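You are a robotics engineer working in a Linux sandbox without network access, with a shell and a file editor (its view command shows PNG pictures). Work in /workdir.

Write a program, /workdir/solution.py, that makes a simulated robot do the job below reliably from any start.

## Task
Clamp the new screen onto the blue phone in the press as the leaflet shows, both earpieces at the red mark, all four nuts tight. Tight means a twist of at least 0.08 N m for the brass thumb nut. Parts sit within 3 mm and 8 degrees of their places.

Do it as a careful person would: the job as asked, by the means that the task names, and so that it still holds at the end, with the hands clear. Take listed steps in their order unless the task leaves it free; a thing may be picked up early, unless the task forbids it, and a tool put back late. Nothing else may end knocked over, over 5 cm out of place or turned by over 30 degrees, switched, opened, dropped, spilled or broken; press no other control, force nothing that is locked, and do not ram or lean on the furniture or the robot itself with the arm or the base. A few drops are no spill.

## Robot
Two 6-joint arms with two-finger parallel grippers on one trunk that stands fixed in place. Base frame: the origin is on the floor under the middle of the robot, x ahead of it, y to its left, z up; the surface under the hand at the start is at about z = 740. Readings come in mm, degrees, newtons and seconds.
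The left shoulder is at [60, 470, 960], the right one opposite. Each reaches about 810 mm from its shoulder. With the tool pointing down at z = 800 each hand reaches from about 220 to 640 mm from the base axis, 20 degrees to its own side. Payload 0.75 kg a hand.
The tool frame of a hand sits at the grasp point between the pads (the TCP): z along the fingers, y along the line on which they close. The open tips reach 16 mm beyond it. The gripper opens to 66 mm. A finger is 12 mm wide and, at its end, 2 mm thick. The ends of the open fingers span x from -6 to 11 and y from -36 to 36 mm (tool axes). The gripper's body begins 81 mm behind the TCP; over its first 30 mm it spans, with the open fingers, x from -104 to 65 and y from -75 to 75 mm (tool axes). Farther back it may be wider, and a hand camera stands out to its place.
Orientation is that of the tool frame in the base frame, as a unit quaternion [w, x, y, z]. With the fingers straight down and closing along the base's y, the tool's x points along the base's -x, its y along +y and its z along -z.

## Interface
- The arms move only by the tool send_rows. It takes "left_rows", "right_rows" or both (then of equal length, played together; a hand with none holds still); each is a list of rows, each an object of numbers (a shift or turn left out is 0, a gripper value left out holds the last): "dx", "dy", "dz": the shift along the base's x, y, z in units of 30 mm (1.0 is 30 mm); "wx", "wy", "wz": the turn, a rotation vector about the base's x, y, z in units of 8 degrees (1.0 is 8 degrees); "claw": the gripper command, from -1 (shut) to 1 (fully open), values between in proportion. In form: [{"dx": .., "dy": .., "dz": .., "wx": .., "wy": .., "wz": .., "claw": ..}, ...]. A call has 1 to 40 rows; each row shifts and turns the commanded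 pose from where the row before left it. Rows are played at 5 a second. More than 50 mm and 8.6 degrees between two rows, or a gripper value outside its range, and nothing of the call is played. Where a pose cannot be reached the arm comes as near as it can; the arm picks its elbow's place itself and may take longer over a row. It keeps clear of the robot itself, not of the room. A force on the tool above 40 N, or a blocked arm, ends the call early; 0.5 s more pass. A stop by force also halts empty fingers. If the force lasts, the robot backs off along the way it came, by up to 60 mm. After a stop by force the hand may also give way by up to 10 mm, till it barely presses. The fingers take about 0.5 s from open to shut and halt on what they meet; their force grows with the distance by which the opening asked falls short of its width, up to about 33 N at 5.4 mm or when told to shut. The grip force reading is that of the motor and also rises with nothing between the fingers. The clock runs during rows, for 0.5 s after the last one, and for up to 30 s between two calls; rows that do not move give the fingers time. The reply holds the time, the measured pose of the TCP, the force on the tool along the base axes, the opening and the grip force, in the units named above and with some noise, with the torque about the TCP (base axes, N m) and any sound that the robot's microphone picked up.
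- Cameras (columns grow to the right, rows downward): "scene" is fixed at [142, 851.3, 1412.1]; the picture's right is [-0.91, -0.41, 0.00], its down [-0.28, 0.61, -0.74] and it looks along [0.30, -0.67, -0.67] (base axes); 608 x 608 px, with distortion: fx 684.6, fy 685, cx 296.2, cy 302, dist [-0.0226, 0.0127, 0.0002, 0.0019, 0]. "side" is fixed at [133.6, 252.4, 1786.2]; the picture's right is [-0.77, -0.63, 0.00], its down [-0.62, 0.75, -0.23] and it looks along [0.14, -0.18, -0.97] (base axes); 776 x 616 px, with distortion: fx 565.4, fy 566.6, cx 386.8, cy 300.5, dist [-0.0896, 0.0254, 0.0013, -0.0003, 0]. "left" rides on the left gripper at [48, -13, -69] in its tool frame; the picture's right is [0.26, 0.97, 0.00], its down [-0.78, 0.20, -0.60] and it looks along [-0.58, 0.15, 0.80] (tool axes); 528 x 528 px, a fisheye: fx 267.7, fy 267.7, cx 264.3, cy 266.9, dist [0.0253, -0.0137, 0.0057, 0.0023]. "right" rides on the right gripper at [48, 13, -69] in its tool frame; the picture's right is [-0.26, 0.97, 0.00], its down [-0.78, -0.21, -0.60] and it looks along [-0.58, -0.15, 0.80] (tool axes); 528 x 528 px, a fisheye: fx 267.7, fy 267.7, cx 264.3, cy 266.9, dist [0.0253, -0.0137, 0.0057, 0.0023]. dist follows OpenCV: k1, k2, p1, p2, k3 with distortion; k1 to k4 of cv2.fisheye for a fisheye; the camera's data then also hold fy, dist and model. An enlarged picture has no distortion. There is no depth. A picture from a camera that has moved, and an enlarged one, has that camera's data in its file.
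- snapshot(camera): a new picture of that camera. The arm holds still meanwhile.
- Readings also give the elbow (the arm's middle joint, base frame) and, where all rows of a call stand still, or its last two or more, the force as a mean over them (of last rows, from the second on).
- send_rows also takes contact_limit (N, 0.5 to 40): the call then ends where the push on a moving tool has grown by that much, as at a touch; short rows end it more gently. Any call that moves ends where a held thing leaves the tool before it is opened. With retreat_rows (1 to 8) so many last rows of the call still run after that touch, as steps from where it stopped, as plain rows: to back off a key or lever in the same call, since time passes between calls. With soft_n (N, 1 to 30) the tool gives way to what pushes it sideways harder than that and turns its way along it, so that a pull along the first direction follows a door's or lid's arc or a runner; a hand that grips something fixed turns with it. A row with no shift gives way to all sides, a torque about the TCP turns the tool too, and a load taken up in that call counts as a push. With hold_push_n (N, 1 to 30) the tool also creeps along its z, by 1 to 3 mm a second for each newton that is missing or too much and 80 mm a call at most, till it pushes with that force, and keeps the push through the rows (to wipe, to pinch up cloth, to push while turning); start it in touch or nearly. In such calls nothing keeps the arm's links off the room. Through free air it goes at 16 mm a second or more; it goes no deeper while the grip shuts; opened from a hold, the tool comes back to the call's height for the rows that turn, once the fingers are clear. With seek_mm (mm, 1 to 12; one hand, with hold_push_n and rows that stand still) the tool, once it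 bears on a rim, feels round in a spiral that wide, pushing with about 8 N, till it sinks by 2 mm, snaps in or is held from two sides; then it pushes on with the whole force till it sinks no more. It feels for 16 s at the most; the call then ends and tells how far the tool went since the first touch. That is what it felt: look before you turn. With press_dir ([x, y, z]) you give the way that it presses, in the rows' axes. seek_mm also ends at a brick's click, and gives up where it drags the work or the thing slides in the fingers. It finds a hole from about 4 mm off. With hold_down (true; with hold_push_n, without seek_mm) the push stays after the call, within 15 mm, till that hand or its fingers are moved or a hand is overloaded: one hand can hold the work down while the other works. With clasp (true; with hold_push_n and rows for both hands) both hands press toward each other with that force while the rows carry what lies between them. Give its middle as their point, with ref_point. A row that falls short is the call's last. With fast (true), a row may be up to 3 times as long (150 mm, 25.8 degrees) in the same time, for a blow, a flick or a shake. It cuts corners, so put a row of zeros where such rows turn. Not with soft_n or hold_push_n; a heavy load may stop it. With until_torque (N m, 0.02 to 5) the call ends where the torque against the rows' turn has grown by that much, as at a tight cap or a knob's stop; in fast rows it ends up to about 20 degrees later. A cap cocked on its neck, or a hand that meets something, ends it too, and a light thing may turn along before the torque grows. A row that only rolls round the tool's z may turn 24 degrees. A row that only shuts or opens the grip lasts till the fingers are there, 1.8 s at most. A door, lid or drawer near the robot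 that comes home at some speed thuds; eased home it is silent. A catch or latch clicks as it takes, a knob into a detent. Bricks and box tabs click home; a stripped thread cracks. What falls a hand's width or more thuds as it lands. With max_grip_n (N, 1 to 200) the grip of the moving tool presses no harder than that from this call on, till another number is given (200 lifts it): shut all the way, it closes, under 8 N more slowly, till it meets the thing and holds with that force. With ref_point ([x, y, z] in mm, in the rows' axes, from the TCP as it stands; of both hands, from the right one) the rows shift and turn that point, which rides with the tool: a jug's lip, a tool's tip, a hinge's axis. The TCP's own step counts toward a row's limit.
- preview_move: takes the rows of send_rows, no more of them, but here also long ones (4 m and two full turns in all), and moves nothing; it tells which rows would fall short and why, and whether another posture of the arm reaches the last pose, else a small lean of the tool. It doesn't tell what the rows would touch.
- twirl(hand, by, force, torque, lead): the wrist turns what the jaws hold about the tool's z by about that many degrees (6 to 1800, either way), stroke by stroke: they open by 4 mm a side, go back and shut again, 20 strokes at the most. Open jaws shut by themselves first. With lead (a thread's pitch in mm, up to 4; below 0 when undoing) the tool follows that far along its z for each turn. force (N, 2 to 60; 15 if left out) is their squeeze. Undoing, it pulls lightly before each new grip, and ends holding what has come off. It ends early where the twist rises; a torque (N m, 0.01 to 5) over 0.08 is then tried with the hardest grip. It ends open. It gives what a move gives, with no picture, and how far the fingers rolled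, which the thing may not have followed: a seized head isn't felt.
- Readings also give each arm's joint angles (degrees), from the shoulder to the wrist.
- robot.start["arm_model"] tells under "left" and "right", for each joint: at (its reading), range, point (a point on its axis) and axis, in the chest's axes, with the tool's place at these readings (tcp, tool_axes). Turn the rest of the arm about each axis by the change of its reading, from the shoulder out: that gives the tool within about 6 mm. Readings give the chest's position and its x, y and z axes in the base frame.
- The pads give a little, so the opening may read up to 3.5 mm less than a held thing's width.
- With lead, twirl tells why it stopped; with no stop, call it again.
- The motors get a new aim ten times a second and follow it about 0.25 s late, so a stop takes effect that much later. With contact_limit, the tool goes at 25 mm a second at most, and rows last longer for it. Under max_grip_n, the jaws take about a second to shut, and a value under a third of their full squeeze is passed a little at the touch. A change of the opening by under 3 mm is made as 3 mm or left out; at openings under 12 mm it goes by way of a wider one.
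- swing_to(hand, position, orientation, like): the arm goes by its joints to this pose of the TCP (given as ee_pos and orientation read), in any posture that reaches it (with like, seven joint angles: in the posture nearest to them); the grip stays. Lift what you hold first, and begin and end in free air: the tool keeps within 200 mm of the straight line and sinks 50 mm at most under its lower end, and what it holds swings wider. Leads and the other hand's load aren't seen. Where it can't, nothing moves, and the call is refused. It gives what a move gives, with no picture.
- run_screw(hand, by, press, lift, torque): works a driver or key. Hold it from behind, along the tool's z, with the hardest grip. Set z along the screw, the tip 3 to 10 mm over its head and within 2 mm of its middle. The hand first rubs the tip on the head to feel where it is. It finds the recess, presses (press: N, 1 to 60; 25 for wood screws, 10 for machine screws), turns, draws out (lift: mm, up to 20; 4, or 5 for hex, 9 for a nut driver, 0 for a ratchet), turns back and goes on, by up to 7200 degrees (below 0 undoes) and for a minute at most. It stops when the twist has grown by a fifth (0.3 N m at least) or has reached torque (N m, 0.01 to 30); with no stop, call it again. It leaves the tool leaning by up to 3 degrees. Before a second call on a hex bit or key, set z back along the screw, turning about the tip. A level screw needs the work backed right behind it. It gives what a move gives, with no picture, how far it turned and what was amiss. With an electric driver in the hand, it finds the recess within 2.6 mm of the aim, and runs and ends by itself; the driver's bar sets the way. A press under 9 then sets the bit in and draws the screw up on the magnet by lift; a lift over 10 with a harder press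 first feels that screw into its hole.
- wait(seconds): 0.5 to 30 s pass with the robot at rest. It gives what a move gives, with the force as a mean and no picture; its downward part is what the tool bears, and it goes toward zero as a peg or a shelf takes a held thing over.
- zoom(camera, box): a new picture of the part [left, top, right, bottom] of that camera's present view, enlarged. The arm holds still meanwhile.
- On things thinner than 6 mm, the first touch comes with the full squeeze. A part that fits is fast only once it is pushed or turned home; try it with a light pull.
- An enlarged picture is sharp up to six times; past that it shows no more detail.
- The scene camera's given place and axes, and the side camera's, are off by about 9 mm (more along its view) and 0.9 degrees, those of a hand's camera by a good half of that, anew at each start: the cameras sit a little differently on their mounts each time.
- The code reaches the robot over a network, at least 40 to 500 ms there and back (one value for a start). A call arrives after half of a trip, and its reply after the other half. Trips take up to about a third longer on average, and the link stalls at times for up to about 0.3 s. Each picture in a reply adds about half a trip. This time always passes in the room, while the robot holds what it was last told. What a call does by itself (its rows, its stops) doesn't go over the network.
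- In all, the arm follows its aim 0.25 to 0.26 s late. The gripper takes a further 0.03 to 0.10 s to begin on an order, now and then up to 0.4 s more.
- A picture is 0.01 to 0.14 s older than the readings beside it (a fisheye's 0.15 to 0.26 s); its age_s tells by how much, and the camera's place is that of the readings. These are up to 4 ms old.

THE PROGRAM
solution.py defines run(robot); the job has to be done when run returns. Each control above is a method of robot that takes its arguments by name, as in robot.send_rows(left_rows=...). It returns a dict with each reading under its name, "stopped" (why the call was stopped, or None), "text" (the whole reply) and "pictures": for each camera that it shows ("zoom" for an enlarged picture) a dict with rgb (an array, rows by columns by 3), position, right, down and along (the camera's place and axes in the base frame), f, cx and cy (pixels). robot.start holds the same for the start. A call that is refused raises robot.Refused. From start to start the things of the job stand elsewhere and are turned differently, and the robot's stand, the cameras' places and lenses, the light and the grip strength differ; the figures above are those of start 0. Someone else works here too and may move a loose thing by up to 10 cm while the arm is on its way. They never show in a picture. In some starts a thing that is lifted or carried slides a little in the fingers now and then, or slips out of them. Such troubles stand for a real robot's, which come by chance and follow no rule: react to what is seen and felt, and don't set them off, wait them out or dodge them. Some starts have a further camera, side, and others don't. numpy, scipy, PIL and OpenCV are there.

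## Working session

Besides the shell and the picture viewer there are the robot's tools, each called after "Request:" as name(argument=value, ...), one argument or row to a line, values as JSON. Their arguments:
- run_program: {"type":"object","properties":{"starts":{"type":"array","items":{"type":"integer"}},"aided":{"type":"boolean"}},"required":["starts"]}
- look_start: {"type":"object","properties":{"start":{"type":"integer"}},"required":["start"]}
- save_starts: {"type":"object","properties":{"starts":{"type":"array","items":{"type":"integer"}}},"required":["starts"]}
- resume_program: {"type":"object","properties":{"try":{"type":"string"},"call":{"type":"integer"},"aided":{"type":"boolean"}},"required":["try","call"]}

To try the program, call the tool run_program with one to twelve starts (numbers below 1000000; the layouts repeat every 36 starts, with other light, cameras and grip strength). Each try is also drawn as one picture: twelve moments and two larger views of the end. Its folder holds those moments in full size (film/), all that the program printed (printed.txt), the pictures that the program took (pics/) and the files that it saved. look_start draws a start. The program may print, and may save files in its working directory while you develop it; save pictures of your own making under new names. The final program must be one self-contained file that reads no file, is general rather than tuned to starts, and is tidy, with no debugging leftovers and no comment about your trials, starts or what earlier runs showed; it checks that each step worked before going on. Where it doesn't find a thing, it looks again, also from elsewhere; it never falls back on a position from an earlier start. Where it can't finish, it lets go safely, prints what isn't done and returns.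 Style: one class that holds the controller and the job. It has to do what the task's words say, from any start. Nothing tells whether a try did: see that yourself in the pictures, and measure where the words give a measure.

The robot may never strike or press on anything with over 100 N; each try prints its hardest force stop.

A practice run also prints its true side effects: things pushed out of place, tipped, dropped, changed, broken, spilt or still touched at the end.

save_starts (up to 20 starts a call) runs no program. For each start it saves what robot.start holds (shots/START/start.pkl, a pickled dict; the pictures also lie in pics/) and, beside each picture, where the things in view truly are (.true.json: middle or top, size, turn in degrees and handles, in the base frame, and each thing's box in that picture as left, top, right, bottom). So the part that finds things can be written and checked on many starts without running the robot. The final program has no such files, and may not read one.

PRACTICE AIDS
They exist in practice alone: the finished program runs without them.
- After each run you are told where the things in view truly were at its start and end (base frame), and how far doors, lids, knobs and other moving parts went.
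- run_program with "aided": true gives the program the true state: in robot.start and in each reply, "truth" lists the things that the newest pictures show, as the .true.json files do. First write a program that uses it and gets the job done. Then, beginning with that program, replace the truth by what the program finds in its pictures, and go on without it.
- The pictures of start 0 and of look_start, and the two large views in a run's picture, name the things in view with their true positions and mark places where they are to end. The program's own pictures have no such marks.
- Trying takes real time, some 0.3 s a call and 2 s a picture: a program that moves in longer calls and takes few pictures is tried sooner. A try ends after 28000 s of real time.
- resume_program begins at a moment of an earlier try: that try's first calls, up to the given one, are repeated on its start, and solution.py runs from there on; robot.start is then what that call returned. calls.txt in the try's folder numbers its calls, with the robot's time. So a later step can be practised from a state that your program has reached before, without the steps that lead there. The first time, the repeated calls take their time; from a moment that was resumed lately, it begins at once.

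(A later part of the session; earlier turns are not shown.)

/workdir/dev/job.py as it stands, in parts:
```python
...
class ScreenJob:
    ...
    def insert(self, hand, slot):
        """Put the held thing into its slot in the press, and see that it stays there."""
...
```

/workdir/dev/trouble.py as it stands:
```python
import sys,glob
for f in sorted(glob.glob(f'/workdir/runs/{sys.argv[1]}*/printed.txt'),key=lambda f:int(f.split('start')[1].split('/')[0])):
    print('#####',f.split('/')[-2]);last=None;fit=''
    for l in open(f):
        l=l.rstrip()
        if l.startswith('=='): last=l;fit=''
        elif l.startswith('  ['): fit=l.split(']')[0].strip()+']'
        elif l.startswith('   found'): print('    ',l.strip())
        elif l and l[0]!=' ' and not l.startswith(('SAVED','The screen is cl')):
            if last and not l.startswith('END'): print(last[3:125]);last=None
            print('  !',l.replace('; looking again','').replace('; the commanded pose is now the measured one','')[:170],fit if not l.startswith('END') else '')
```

View /tmp/a.png

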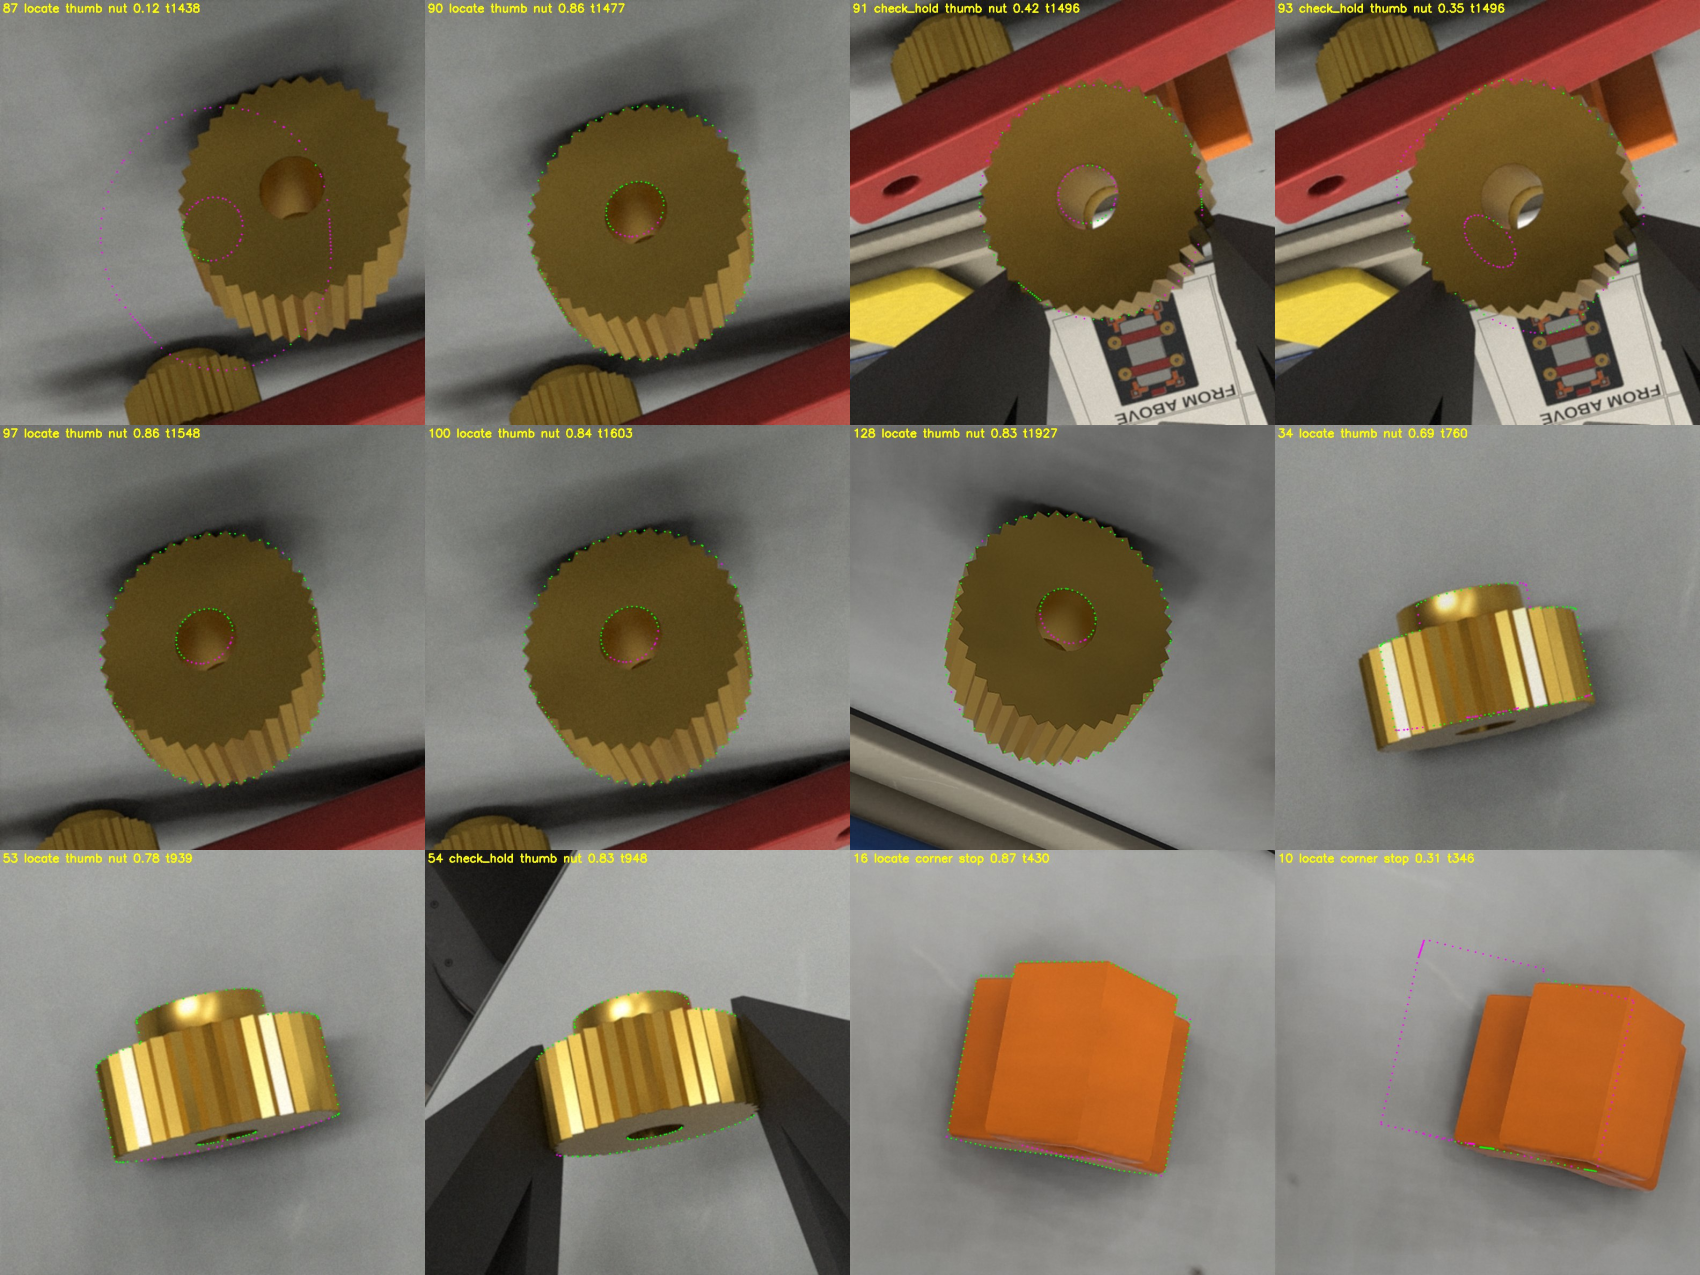

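```bash
cd /workdir && for r in 049 051; do python3 dev/trouble.py $r | grep -B1 -A2 -E "slipped|left the tool" | grep -vE "^--|END|#####" | cut -c1-150; done
```

```text
t687 phone L x-2 (-1.5, 0, 0, 0) cost 35 from [609. 252. 752.   3.] slot [0. 0. 3. 0.]
  ! the left arm was stopped: stopped in row 9 (left hand): the held thing left the tool [41]
     found phone [608.6 252.1 755.3  -0.4   0.6   4.5] 0.92
t2136 pull right [399.7    3.49  -3.55] -> [459.98 -19.07  -8.  ]
t347 pull right [531.53  48.66   0.39] -> [477.6   38.72 -15.67]
  ! the right arm was stopped: stopped in row 4 (right hand): the held thing left the tool 
t390 pull left [520.55  42.12  -5.41] -> [469.4   11.26   6.16]
  ! the left arm was stopped: stopped in row 3 (left hand): the force on the tool passed its limit at 40 N (the readings are from after the stop) 
t813 screen R x1 (0, 180, 0, 0) cost 47 from [ 405. -300.  740.  180.] slot [ 0.  0. 12.  0.]
  ! the right arm was stopped: stopped in row 8 (right hand): the held thing left the tool [57]
     found screen [ 432.5 -262.4  740.    -0.    -0.  -119.4] 0.6
t851 screen R x28 (0, 180, 0, 0) cost 134 from [ 432. -262.  740. -119.] to [ 390. -300.  180.]
t235 corner stop L x4 (7, 180, 0, 0) cost 13 from [353. 200. 740. 148.] slot [-70. -38.   0.   0.]
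  ! the corner stop has slipped [5]
     found corner stop [354.3 201.1 740.    0.    0.  149. ] 0.87
t963 thumb nut R x-0 (3, 90, 0, 0) cost 10 from [ 300. -171.  740.   -0.] slot [ 30. -44.  48.   0.]
t1469 tighten left [-30.  44.  48.]
  ! the left arm was stopped: stopped in row 2 (left hand): the held thing left the tool [125]
     found thumb nut [381.9  61.  796.1   0.6  -3.2   0.6] 0.93
t297 pull right [540.62 -19.98  -0.52] -> [491.82  10.62 -14.14]
  ! the right arm was stopped: stopped in row 1 (right hand): the held thing left the tool 
t334 pull right [541.06 -20.15  -0.06] -> [492.09  10.49 -13.52]
  ! the right arm was stopped: stopped in row 4 (right hand): the arm was blocked 
t1827 thumb nut L x-2 (3, 60, 0, 0) cost 14 from [523. 152. 792.  -1.] slot [30. 44. 48.  0.]
  ! the left arm was stopped: stopped in row 9 (left hand): the held thing left the tool [165]
     found thumb nut [512.7 170.2 792.6  10.3  -4.2  -0.6] 0.92
t1874 tighten left [30. 44. 48.]
  ! the left arm was stopped: stopped in row 2 (left hand): the held thing left the tool [172]
     found thumb nut [510.1 170.9 794.5  -2.7  -4.4  -0.2] 0.98
t1950 thumb nut L x-0 (3, 90, 0, 0) cost 10 from [510. 171. 794.  -0.] slot [30. 44. 48.  0.]
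  ! the left arm was stopped: stopped in row 9 (left hand): the held thing left the tool [186]
     found thumb nut [497.7 185.4 795.    1.6   0.2  -0.1] 0.99
t2018 thumb nut L x-0 (3, 90, 0, 0) cost 10 from [498. 185. 795.  -0.] slot [30. 44. 48.  0.]
  ! the left arm was stopped: stopped in row 7 (left hand): the held thing left the tool [200]
     found thumb nut [480.9 199.7 794.8   1.8   1.5   0. ] 0.98
t2084 thumb nut L x-0 (3, 90, 0, 0) cost 10 from [481. 200. 795.   0.] slot [30. 44. 48.  0.]
  ! the left arm was stopped: stopped in row 6 (left hand): the held thing left the tool [214]
     found thumb nut [464.9 210.8 794.6   1.   -0.2  -0.3] 0.97
t2205 pull left [447.33 160.25  14.62] -> [492.35 120.67   2.27]
t1101 thumb nut L x0 (3, 270, 0, 0) cost 12 from [360. 315. 740.   0.] slot [ 30. -44.  48.   0.]
  ! the left arm was stopped: stopped in row 7 (left hand): the held thing left the tool [91]
     found thumb nut [354.1 310.1 740.    0.    0.    2.4] 1.0
t1310 thumb nut L x0 (3, 270, 0, 0) cost 10 from [330. -15. 740.   0.] slot [ 30. -44.  48.   0.]
  ! the left arm was stopped: stopped in row 9 (left hand): the held thing left the tool [102]
     found thumb nut [395.7  -9.8 740.    0.    0.   -0.4] 0.91
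t1356 thumb nut L x0 (3, 270, 0, 0) cost 14 from [396. -10. 740.  -0.] slot [ 30. -44.  48.   0.]
t384 pull right [531.6   47.63   0.57] -> [477.72  37.7  -15.53]
  ! the right arm was stopped: stopped in row 3 (right hand): the held thing left the tool 
t745 corner stop L x7 (7, 90, 21, 0) cost 60 from [375. 313. 740. -34.] slot [ 70. -38.   0.  90.]
  ! the corner stop is not where it was [33]
t942 bezel L x17 (-6.5, 0, -21, 0) cost 86 from [633. 187. 752.   5.] slot [ 0.  0. 10.  0.]
  ! the left arm was stopped: stopped in row 5 (left hand): the held thing left the tool [66]
     found bezel [423.1  18.8 771.9 -12.8  -1.9 164.8] 0.86
t1224 yellow pad R x-7 (-3.5, 0, 7, 0) cost 32 from [ 587. -188.  752.  171.] slot [  0.   0.  15. 180.]
t1858 tighten right [ 30. -44.  48.]
  ! the right arm was stopped: stopped in row 2 (right hand): the held thing left the tool [158]
t2249 tighten left [-30.  44.  48.]
  ! the left arm was stopped: stopped in row 2 (left hand): the held thing left the tool [176]
t2847 pull left [422.24  26.63  -5.81] -> [482.14  48.09   0.72]
  ! the left arm was stopped: stopped in row 2 (left hand): the force on the tool passed its limit at 40 N (the readings are from after the stop) 
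t670 screen R x10 (-6.5, 0, -14, 0) cost 55 from [536. -91. 752.  -9.] slot [ 0.  0. 12.  0.]
  ! the right arm was stopped: stopped in row 5 (right hand): the held thing left the tool [50]
     found screen [533.8 -91.1 751.1  -0.2  -0.   -9.4] 0.98
t854 clamp bar R x0 (2, 0, 0, 0) cost 24 from [ 331. -286.  740.    4.] slot [-30.   0.  31. -90.]
  ! the right arm was stopped: stopped in row 7 (right hand): the held thing left the tool [76]
     found clamp bar [ 331.5 -280.9  740.     0.     0.     5.7] 0.99
t1908 pull left [422.95  82.96  12.37] -> [483.3  106.61  14.77]
t2134 tighten left [30. 44. 48.]
  ! the left arm was stopped: stopped in row 2 (left hand): the held thing left the tool [166]
t2607 pull right [463.03 -33.84  -3.12] -> [522.63 -12.78 -10.47]
  ! the right arm was stopped: stopped in row 2 (right hand): the force on the tool passed its limit at 40 N (the readings are from after the stop) 
t431 corner stop L x4 (7, 180, 0, 0) cost 13 from [395. 261. 740. -82.] slot [ 70.  38.   0. 180.]
  ! the corner stop has slipped [13]
     found corner stop [396.2 261.6 740.    0.    0.  -84.4] 0.85
t931 clamp bar L x0 (2, 0, 0, 0) cost 17 from [330. 300. 740.   0.] slot [ 30.   0.  31. -90.]
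  ! the left arm was stopped: stopped in row 16 (left hand): the held thing left the tool [79]
     found clamp bar [414.5  80.4 785.8   8.1  -5.8 122.4] 0.92
t1108 thumb nut R x-0 (3, 90, 0, 0) cost 44 from [345. -90. 740.   0.] to [270. -45.   0.]
  ! the right arm was stopped: stopped in row 7 (right hand): the held thing left the tool [100]
     found thumb nut [325.5 -57.9 740.    0.    0.   -0.1] 0.9
t1148 thumb nut L x0 (3, 270, 0, 0) cost 18 from [326. -58. 740.  -0.] slot [ 30. -44.  48.   0.]
```

```bash
cd /workdir && python3 - <<'E'
import sys; sys.path.insert(0,'dev')
from aid import *
import glob
for r in ('052_start8','052_start4','052_start17','052_start10','052_start11','052_start12'):
    print(r,len(glob.glob(f'runs/{r}/i*.pkl')),len(glob.glob(f'runs/{r}/pics/*.png')))
E
head -c 600 runs/052_start8/calls.txt; ls runs/052_start8/pics | head; cat runs/052_start8/pics/005*.json | head -c 900; cat dev/map.py dev/rightsim.py; du -sh runs; df -h /workdir | tail -1
```

```text
052_start8 139 326
052_start4 32 114
052_start17 21 93
052_start10 14 100
052_start11 9 126
052_start12 6 66
1 0.8 s swing_to
2 1.7 s swing_to
3 2.6 s swing_to
4 5.7 s send_rows
5 6.6 s swing_to
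6 9.7 s send_rows
7 9.8 s snapshot
8 11.2 s swing_to
9 19.7 s send_rows
10 19.9 s snapshot
11 21.4 s swing_to
12 26.7 s send_rows
13 26.9 s snapshot
14 28.3 s swing_to
15 35.8 s send_rows
16 36.0 s snapshot
17 37.5 s swing_to
18 40.7 s send_rows
19 40.9 s snapshot
20 42.3 s swing_to
21 48.4 s send_rows
22 48.6 s snapshot
23 50.0 s swing_to
24 54.5 s send_rows
25 54.7 s snapshot
26 56.0 s swing_to
27 59.5 s send_rows
28 60.4 s swing_to
29 64.3 s send_rows
30 64.5 s snapshot
31 66.1 s swing_to
32 72.8 s send_ro000_left.json
000_left.png
000_right.json
000_right.png
000_scene.json
000_scene.png
000_side.json
000_side.png
008_right.json
008_right.png
import sys;sys.path.insert(0,'/workdir/dev')
from aid import *
COL={'press':(60,60,60),'corner stop':(0,140,255),'clamp bar':(0,0,200),'thumb nut':(0,200,220),'green pad':(0,160,0),'phone':(220,100,0),'bezel':(255,255,255),'screen':(0,0,0),'yellow pad':(0,230,255),'pressure plate':(190,190,190),'tray':(140,170,190)}
def draw(j,title='',extra=()):
    k=0.6;im=np.zeros((int(800*k),int(1200*k),3),np.uint8)
    t=j.table();im[:]=cv2.resize(np.where(t[::-1,::-1,None],(150,150,150),(90,70,70)).astype(np.uint8),im.shape[1::-1],interpolation=0)
    px=lambda p:np.int32(np.c_[600-p[:,1],800-p[:,0]]*k*16)
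    for s in SHOULDER.values(): cv2.circle(im,tuple(int(v) for v in px(s[None])[0]),int(570*k*16),(255,0,255),1,cv2.LINE_AA,4)
    for t in [*j.trays,j.press,*j.things]:
        for b in t.kind.shape:
            if b.opaque: cv2.fillConvexPoly(im,cv2.convexHull(px(carry(t.pose,b.points))),COL[t.kind.name],cv2.LINE_AA,4)
        if t.kind in(PHONE,SCREEN,PRESS): cv2.circle(im,tuple(int(v) for v in px(carry(t.pose,[[54+24*(t.kind is PRESS),0,0]]))[0]),50,(0,0,255),-1,cv2.LINE_AA,4)
    for kind,pose in extra: cv2.polylines(im,[cv2.convexHull(px(carry(pose,kind.shape[0].points)))],True,(0,255,0),1,cv2.LINE_AA,4)
    cv2.putText(im,title,(5,20),0,0.6,(255,255,255),2);return im
def offline(path):
    j=ScreenJob(Record(start={}));load(j,path);return j
if __name__=='__main__':
    cv2.imwrite('/tmp/a.png',np.hstack([draw(offline('/workdir/runs/'+p),p) for p in sys.argv[1:]]))
import sys;sys.path.insert(0,'/workdir/dev')
from plansim import *
def two(n):
    j=layout(n%14);rng=np.random.default_rng(n);kind=[NUT,STOP][n%3==2];t=time.process_time()
    th=j.all_of(kind)[rng.integers(4)];r=rng.integers(1,len(kind.rests))
    th.pose=level(*th.pose[:2,3],TABLE,rng.uniform(0,360))@kind.rests[r];out=f'{n} {kind.name} rest {r} at {th.pose[:2,3].round()}:'
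    for _ in range(6):
        if not tumbled(kind,th.pose): break
        try: m=j.plan(kind)
        except Trouble as e: out+=' FAIL';break
        h,g=m.way;a=m.thing.pose@g.pose;b=m.goal@g.pose
        out+=f" [{m.thing.kind.name[-4:]} {h.side[0]} {m.cost:.0f} lean {tilt(a@DOWN):.0f}>{tilt(b@DOWN):.0f} tips {(b@TIPS)[2,3]-TABLE:.1f} to {m.goal[:2,3].round()} tilt {tilt(m.goal):.0f}]"
        j.make(m)
    return out+f' cpu {time.process_time()-t:.0f}'
if __name__=='__main__':
    from multiprocessing import Pool
    with Pool(2) as p:
        for r in p.imap(two,range(int(sys.argv[1]),int(sys.argv[2]))): print(r,flush=True)
16G	runs
/dev/vda        252G   18G   64G  22% /cat: 'runs/052_start8/pics/005*.json': No such file or directory
```

```bash
cd /workdir && for r in 4 10 11 12 17; do echo "#### $r"; grep -v '^$' runs/052_start$r/printed.txt | grep -vE "SAVED|sight|inspect" | awk '/^==/{p=($0 ~ /tilt[1-9]/)} p' | sed 's/np.float64//' | cut -c1-140; done
```

```text
#### 4
== t344 thumb nut R tilt179 ((280.0), 42) cost 324 from [ 421. -115.  754.   -1.] to [ 303. -186.   30.]
  [14] t359 locate thumb  0.87/106 [-0.2  0.   0.5 -6.9  2.   3.7]
   shut 22.4 32.0
  [15] t374 check_hold thumb  0.43/43 [-1.2  1.6  2.3 -0.3  0.1  0.1]
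  [16] t374 check_hold thumb  0.33/34 [-1.3  0.7  0.2  0.2  0.1  0. ]
  [17] t374 check_hold thumb  0.77/86 [ -2.8  -0.6  -4.7 -13.1   4.4  -2.4]
== t388 thumb nut R tilt90 ((120.0), 42) cost 97 from [ 303. -186.  752.   30.] to [ 390. -225.   37.]
  [18] t415 locate thumb  0.26/36 [  0.6 -12.4   1.9   5.9 -17.9   0.7]
the thumb nut is not where it was; looking again
   found thumb nut [ 306.3 -177.2  754.9  -75.4   68.4   78.5] 0.88
== t451 thumb nut R tilt91 ((100.0), 42) cost 114 from [ 306. -177.  755.   79.] to [ 390. -225.  124.]
  [23] t478 locate thumb  0.93/118 [ 0.4 -1.2 -0.6 -0.5  0.3 -3.2]
   shut 22.4 31.5
  [24] t487 check_hold thumb  0.95/86 [ 1.1  0.3  0.2  0.  -0.1 -0.5]
  [25] t511 locate corner 0.99/173 [-1.2  0.  -0.7 -0.1  0.2  0.1]
   shut 28.9 31.4
  [26] t519 check_hold corner 0.92/114 [-0.4  0.8 -0.3 -0.1  0.3  0.2]
== t775 thumb nut R tilt90 ((330.0), 0) cost 228 from [ 266. -166.  752.  112.] to [ 309. -177.  -24.]
  [43] t788 locate thumb  1.00/140 [-2.3 -1.3  1.   0.3  0.8 -3. ]
   shut 22.4 31.9
  [44] t796 check_hold thumb  0.98/102 [ 1.4 -0.4 -0.6 -0.  -0.2 -0. ]
== t809 thumb nut R tilt90 ((-30.0), 42) cost 98 from [ 309. -177.  752.  -24.] to [ 390. -240.  120.]
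  [45] t828 locate thumb  0.89/112 [-2.8 -0.2 -0.9 -0.3  1.2  2.1]
   shut 22.4 32.0
  [46] t836 check_hold thumb  0.91/82 [ 1.2  0.8  0.1 -0.   0.1 -0.2]
  [47] t855 locate thumb  0.98/88 [ 1.4  1.5  0.5  0.  -0.1 -1.4]
   shut 22.4 31.9
  [48] t863 check_hold thumb  0.91/63 [-0.2  0.3  0.6  0.1  0.1 -0.8]
== t902 thumb nut R tilt168 ((-40.0), 42) cost 312 from [392. -81. 789. -16.] to [ 303. -201.   62.]
  [50] t917 locate thumb  0.06/8 [ 1.3 -2.1 -0.2 -0.4  0.3  0. ]
the thumb nut is not where it was; looking again
   found thumb nut [ 475.3 -142.3  755.4   81.3   64.1  -85.7] 0.82
== t989 thumb nut R tilt90 ((70.0), -49) cost 104 from [ 475. -142.  755.  -86.] to [ 300. -180. -125.]
  [60] t1010 locate thumb  0.87/115 [ 2.1  0.8  0.8 -0.8  3.3 -0.6]
   shut 22.6 31.8
  [61] t1026 check_hold thumb  0.54/55 [ 0.5  1.3 -0.2  0.2  0.2 -1.2]
  [62] t1026 check_hold thumb  0.53/55 [ 0.1  0.8  0.4  0.1  0.2 -0.1]
  [63] t1026 check_hold thumb  0.56/58 [-0.   1.  -0.1 -1.2  2.9 -5.5]
END t 1038.0 calls 513 cpu 169
#### 10
== t238 thumb nut R tilt180 ((180.0), -49) cost 348 from [ 357. -133.  754.   -0.] to [ 357. -204.  -47.]
  [4] t278 locate thumb  0.97/130 [-1.6  0.2 -0.8  0.9 -0.1 -1. ]
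   shut 22.5 32.9
  [5] t290 check_hold thumb  0.95/97 [ 0.3 -0.5  0.4  0.3 -0.5  0. ]
== t302 thumb nut R tilt90 ((-60.0), 42) cost 98 from [ 357. -204.  752.  -47.] to [ 345. -195.  150.]
  [6] t325 locate thumb  0.80/100 [-3.1  1.8  1.3 -0.   1.2  2. ]
   shut 22.5 32.8
  [7] t333 check_hold thumb  0.84/79 [ 1.4  1.2  0.1  0.1 -0.  -0.4]
  [8] t361 locate corner 1.00/166 [-0.5 -0.2 -1.4 -0.1 -0.3  1.1]
   shut 29.0 33.1
  [9] t370 check_hold corner 0.92/87 [ 0.1  0.9  0.1 -0.5 -0.3  0.1]
== t402 corner stop L tilt90 ((-50.0), 7) cost 250 from [252. 319. 751. 116.] to [339. 218.  67.]
  [11] t417 locate corner 0.82/139 [-0.9  1.2  0.6  1.   0.6  0.3]
   shut 32.8 33.3
  [12] t426 check_hold corner 0.79/116 [-0.3 -0.7 -0.3 -0.4 -1.   0.8]
== t436 corner stop L tilt90 ((-120.0), 42) cost 104 from [339. 218. 751.  67.] to [331. 176.  57.]
  [13] t451 locate corner 0.88/148 [ 0.1 -0.4  0.  -1.9 -0.6  0.4]
   shut 32.8 32.9
  [14] t458 check_hold corner 0.83/110 [-2.  -0.6 -0.3  0.5  1.   1. ]
  [15] t484 locate thumb  0.99/89 [-0.2 -1.1  1.3 -0.   0.   1.8]
   shut 22.9 33.1
  [16] t492 check_hold thumb  0.85/58 [-1.2 -0.  -0.7  0.   0.1 -0.4]
== t622 thumb nut R tilt180 ((-0.0), 42) cost 324 from [ 260. -415.  754.   -0.] to [ 393. -186.   91.]
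  [25] t636 locate thumb  0.92/122 [-0.4 -0.   0.8  1.1  4.   8.1]
   shut 22.5 33.2
  [26] t643 check_hold thumb  0.74/74 [-0.2  1.5 -0.3 -0.   0.   1.1]
  [27] t643 check_hold thumb  0.74/75 [ 0.1  1.   0.7 -0.3  0.3  0. ]
  [28] t643 check_hold thumb  0.69/72 [0.1 1.2 1.6 2.5 1.3 3.9]
== t657 thumb nut R tilt90 ((300.0), -49) cost 105 from [ 393. -186.  752.   91.] to [ 360. -240.   90.]
  [29] t682 locate thumb  0.56/74 [ 0.6 -7.8 -1.9 -8.8 -3.7 -1.6]
   shut 22.5 33.0
  [30] t690 check_hold thumb  0.60/61 [-0.5 -1.9  1.7  0.1  0.  -1.4]
  [31] t690 check_hold thumb  0.52/54 [-0.4 -1.5  1.   0.4  0.2  0.1]
  [32] t690 check_hold thumb  0.64/66 [-1.5 -0.8  0.1  3.4  9.8 -1.3]
  [33] t713 locate clamp  1.00/177 [ 0.2  0.2 -1.9  0.1 -0.4  0. ]
   shut 19.3 33.6
  [34] t727 check_hold clamp  0.97/114 [ 0.1 -1.2  0.9  1.6 -0.5 -0. ]
the right arm was stopped: stopped in row 5 (right hand): the held thing left the tool; the commanded pose is now the measured one; looking 
   found clamp bar [ 261.9 -113.4  740.     0.     0.    83.1] 1.0
  [35] t757 locate corner 0.99/157 [-1.2  0.2 -0.8 -0.1 -0.3 -0.8]
   shut 29.0 33.0
  [36] t765 check_hold corner 0.96/110 [ 0.3 -0.6  0.2 -0.2 -0.2  0.1]
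== t804 corner stop L tilt90 ((-80.0), 7) cost 247 from [254.  60. 761. -93.] to [345. 243.  35.]
  [39] t820 locate corner 0.84/135 [-0.1  0.6 -0.1  0.6 -1.9  0.4]
   shut 31.1 33.2
  [40] t829 check_hold corner 0.85/121 [ 1.3  1.   0.9 -1.1  1.6 -1.1]
== t842 corner stop L tilt90 ((90.0), 42) cost 103 from [345. 243. 761.  35.] to [281. 163. -15.]
  [41] t856 locate corner 0.82/131 [ 0.8 -2.8 -1.3 -2.6  0.5  0. ]
   shut 31.1 33.2
  [42] t865 check_hold corner 0.82/100 [ 2.4  1.2 -0.9  1.5 -0.7 -0.7]
  [43] t897 locate thumb  0.99/89 [-0.4 -0.7  1.   0.  -0.  -1.3]
   shut 22.5 33.7
  [44] t904 check_hold thumb  0.85/58 [ 0.1 -0.8  0.7 -0.   0.1 -0.4]
== t942 thumb nut R tilt180 ((30.0), 42) cost 328 from [ 287. -212.  754.    0.] to [ 393. -171.  110.]
  [46] t954 locate thumb  0.92/121 [-0.4  0.5  0.4  2.7  2.8  0.4]
   shut 22.5 32.4
  [47] t966 check_hold thumb  0.71/71 [ 0.  -0.6  1.5 -0.1  0.4 -0.8]
  [48] t966 check_hold thumb  0.75/76 [-0.  -0.   0.  -0.3 -0.2 -0. ]
  [49] t966 check_hold thumb  0.70/72 [ 0.3 -0.7  2.7  4.4  0.5  5.6]
== t979 thumb nut R tilt90 ((120.0), 42) cost 106 from [ 393. -171.  752.  110.] to [ 390. -165.  150.]
  [50] t1000 locate thumb  0.83/106 [-3.2  0.5  0.6  0.6  1.1  0.8]
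   shut 22.5 33.2
  [51] t1010 check_hold thumb  0.85/82 [ 1.4 -0.1  0.2  0.  -0.1  0.3]
  [52] t1030 locate thumb  0.96/88 [ 0.7  2.8  1.5  0.   0.  -3. ]
   shut 22.3 33.3
  [53] t1040 check_hold thumb  0.81/53 [-0.4 -1.3 -0.7 -0.1 -0.2 -0.6]
#### 11
== t311 corner stop L tilt90 ((-40.0), 42) cost 101 from [264. 381. 748. 104.] to [344. 236.  30.]
  [10] t329 locate corner 0.87/143 [ 0.6  1.4 -2.   1.  -0.8 -0.8]
   shut 29.2 22.1
  [11] t342 check_hold corner 0.86/107 [-1.2 -1.  -0.1  0.2  0.7 -0.3]
  [12] t368 locate thumb  0.99/89 [-0.8  0.7  0.6 -0.8  1.9  3.5]
   shut 22.8 21.9
  [13] t382 check_hold thumb  0.85/58 [ 0.8  0.9 -0.2  0.  -0.1 -1.1]
== t951 thumb nut R tilt179 ((300.0), -49) cost 339 from [ 436. -235.  756.   -1.] to [ 390. -202. -119.]
  [23] t965 locate thumb  0.98/130 [-1.3  0.6  0.8 -1.  -0.2 -0.9]
   shut 22.4 21.8
  [24] t981 check_hold thumb  0.89/90 [-2.8 -2.8  0.9 -0.5  0.9  0.5]
== t995 thumb nut R tilt90 ((90.0), 42) cost 97 from [ 390. -202.  752. -119.] to [ 360. -165. -104.]
  [25] t1021 locate thumb  0.86/107 [ 3.6 -0.9 -1.8  6.3 -1.3 -4.1]
   shut 22.8 22.5
  [26] t1030 check_hold thumb  0.76/76 [ 0.5  3.8  1.9 -1.1  0.2 -0.4]
  [27] t1052 locate thumb  1.00/90 [-0.1 -4.   0.6  0.1 -0.   4.9]
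   shut 22.8 22.2
  [28] t1061 check_hold thumb  0.83/56 [-1.4  0.9  0.7 -0.1  0.2 -1. ]
== t1100 thumb nut L tilt88 ((70.0), 42) cost 95 from [454.  42. 770.  51.] to [405. 225. -91.]
  [30] t1126 locate thumb  0.75/95 [ 1.3 -2.6  1.6  0.8  5.6 -3.7]
   shut 22.8 22.0
  [31] t1141 check_hold thumb  0.91/92 [ 0.2 -1.6  0.4  0.2 -0.9  0.4]
END t 1155.5 calls 578 cpu 173
#### 12
== t247 thumb nut R tilt180 ((180.0), 42) cost 330 from [ 379. -231.  754.    0.] to [ 357. -234.   91.]
  [4] t267 locate thumb  0.87/115 [-0.8 -0.5  2.4 -0.6 -5.6 -1. ]
   shut 22.8 21.7
  [5] t284 check_hold thumb  0.60/61 [-1.7  2.   4.2 -0.2  0.3  0.2]
  [6] t284 check_hold thumb  0.71/73 [-0.4  0.7 -0.3  0.2  0.6 -0. ]
  [7] t284 check_hold thumb  0.71/82 [ 0.2  0.3 -4.1 -5.6 -6.3 -0.2]
== t302 thumb nut R tilt90 ((120.0), -49) cost 119 from [ 357. -234.  752.   91.] to [ 345. -180.  120.]
  [8] t328 locate thumb  0.87/115 [ 0.7 -0.3  1.1  1.6 -4.1  3.1]
   shut 22.8 22.0
  [9] t338 check_hold thumb  0.53/55 [-0.5  0.2 -0.3 -0.1  0.  -0.1]
  [10] t338 check_hold thumb  0.52/54 [-0.5  0.3 -0.2 -0.2 -0.  -0. ]
  [11] t338 check_hold thumb  0.44/45 [  1.    3.5   1.2  26.4 -12.3  -6.7]
  [12] t365 locate corner 0.98/151 [ 0.3 -0.8 -0.3 -0.3 -0.2 -0.3]
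   shut 29.2 22.3
  [13] t383 check_hold corner 0.87/87 [ 0.6  0.2  0.2 -0.6 -0.2  0.1]
== t672 thumb nut R tilt90 ((-90.0), 42) cost 98 from [ 382. -333.  752.  -70.] to [ 330. -180.  120.]
  [26] t702 locate thumb  0.86/109 [-2.   2.1  0.7 -0.5  0.8 -2.5]
   shut 22.8 22.3
  [27] t711 check_hold thumb  0.86/85 [0.5 2.3 0.2 0.2 0.1 0. ]
  [28] t733 locate thumb  0.96/86 [-0.3 -1.4  1.  -0.   0.  -1.6]
   shut 22.5 22.1
  [29] t742 check_hold thumb  0.94/66 [-0.6  0.3 -1.1  0.  -0.1 -1.6]
#### 17
== t268 thumb nut R tilt90 ((170.0), 0) cost 228 from [ 447. -163.  752.  121.] to [ 342. -189.  -47.]
  [7] t284 locate thumb  1.00/139 [-2.2  0.1 -2.2 -0.  -1.1  0.4]
   shut 22.9 33.1
  [8] t294 check_hold thumb  0.92/89 [ 1.3  0.6  0.3  0.1 -0.2  0. ]
== t308 thumb nut R tilt90 ((-60.0), 42) cost 97 from [ 342. -189.  752.  -47.] to [ 360. -210.  120.]
  [9] t326 locate thumb  0.26/33 [ 0.4  1.3  0.4  3.9  6.1 -0. ]
the thumb nut is not where it was; looking again
   found thumb nut [316.4  16.2 808.3  -2.2  89.8   1.1] 0.57
== t350 thumb nut L tilt90 ((0.0), 0) cost 228 from [316.  16. 808.   1.] to [352. 210. 127.]
  [11] t364 locate thumb  0.00/0 [-0.  0. -0. -0. -0.  0.]
the thumb nut is not where it was; looking again
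   found thumb nut [ 332.4 -194.1  751.7   47.4   80.7  -47.4] 0.97
== t388 thumb nut R tilt90 ((-60.0), 42) cost 97 from [ 332. -194.  752.  -47.] to [ 360. -210.  120.]
  [13] t409 locate thumb  0.83/105 [-3.2  1.8  1.5 -0.8  1.1 -3.9]
   shut 22.9 32.9
  [14] t416 check_hold thumb  0.49/49 [14.   0.4 -3.3 -0.   1.3  0.1]
  [15] t416 check_hold thumb  0.79/77 [ 0.8  1.6  0.7  0.1  0.1 -0. ]
  [16] t416 check_hold thumb  0.78/78 [ 1.1  1.7  0.6  0.4 -0.2 -4.2]
  [17] t442 locate corner 0.98/161 [-0.4  0.7 -0.8  0.2 -0.2 -0.3]
   shut 28.9 32.9
  [18] t450 check_hold corner 0.86/81 [ 0.  -0.9 -0.2  0.3 -0.2  0.1]
== t799 thumb nut R tilt180 ((90.0), 42) cost 326 from [ 394. -278.  754.    0.] to [ 363. -216. -110.]
  [41] t812 locate thumb  0.91/121 [-0.8  1.2  1.7  4.6 -1.   3.5]
   shut 22.6 33.5
  [42] t821 check_hold thumb  0.80/81 [ 0.7 -0.2 -0.1  0.6 -0.   0.1]
== t833 thumb nut R tilt90 ((120.0), 42) cost 115 from [ 363. -216.  752. -110.] to [ 360. -210. -150.]
  [43] t848 locate thumb  0.86/108 [-3.   3.4  0.4  0.9  1.4 -3.3]
   shut 22.9 33.4
  [44] t858 check_hold thumb  0.55/53 [ -0.7 -14.2  -4.3   1.2   0.1   0.1]
  [45] t858 check_hold thumb  0.82/79 [ 0.7 -0.5 -0.   0.2  0.1  0. ]
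  [46] t858 check_hold thumb  0.62/56 [  0.7 -12.3  -5.4  15.9  -0.9  -1.2]
  [47] t880 locate thumb  0.99/89 [-1.2 -3.9  1.   0.   0.  -3.3]
   shut 22.6 33.1
  [48] t887 check_hold thumb  0.73/40 [-0.6  1.6 -2.1 -0.2  0.2 -0.4]
  [49] t887 check_hold thumb  0.75/41 [-0.8  0.2 -0.4 -0.3  0.1 -0. ]
  [50] t887 check_hold thumb  0.81/45 [-1.2  0.1 -0.8 -3.1  2.1  7. ]
the right arm does not reach; looking again
   found thumb nut [ 359.2 -206.2  740.     0.     0.    -0.4] 0.98
END t 914.3 calls 448 cpu 142
```

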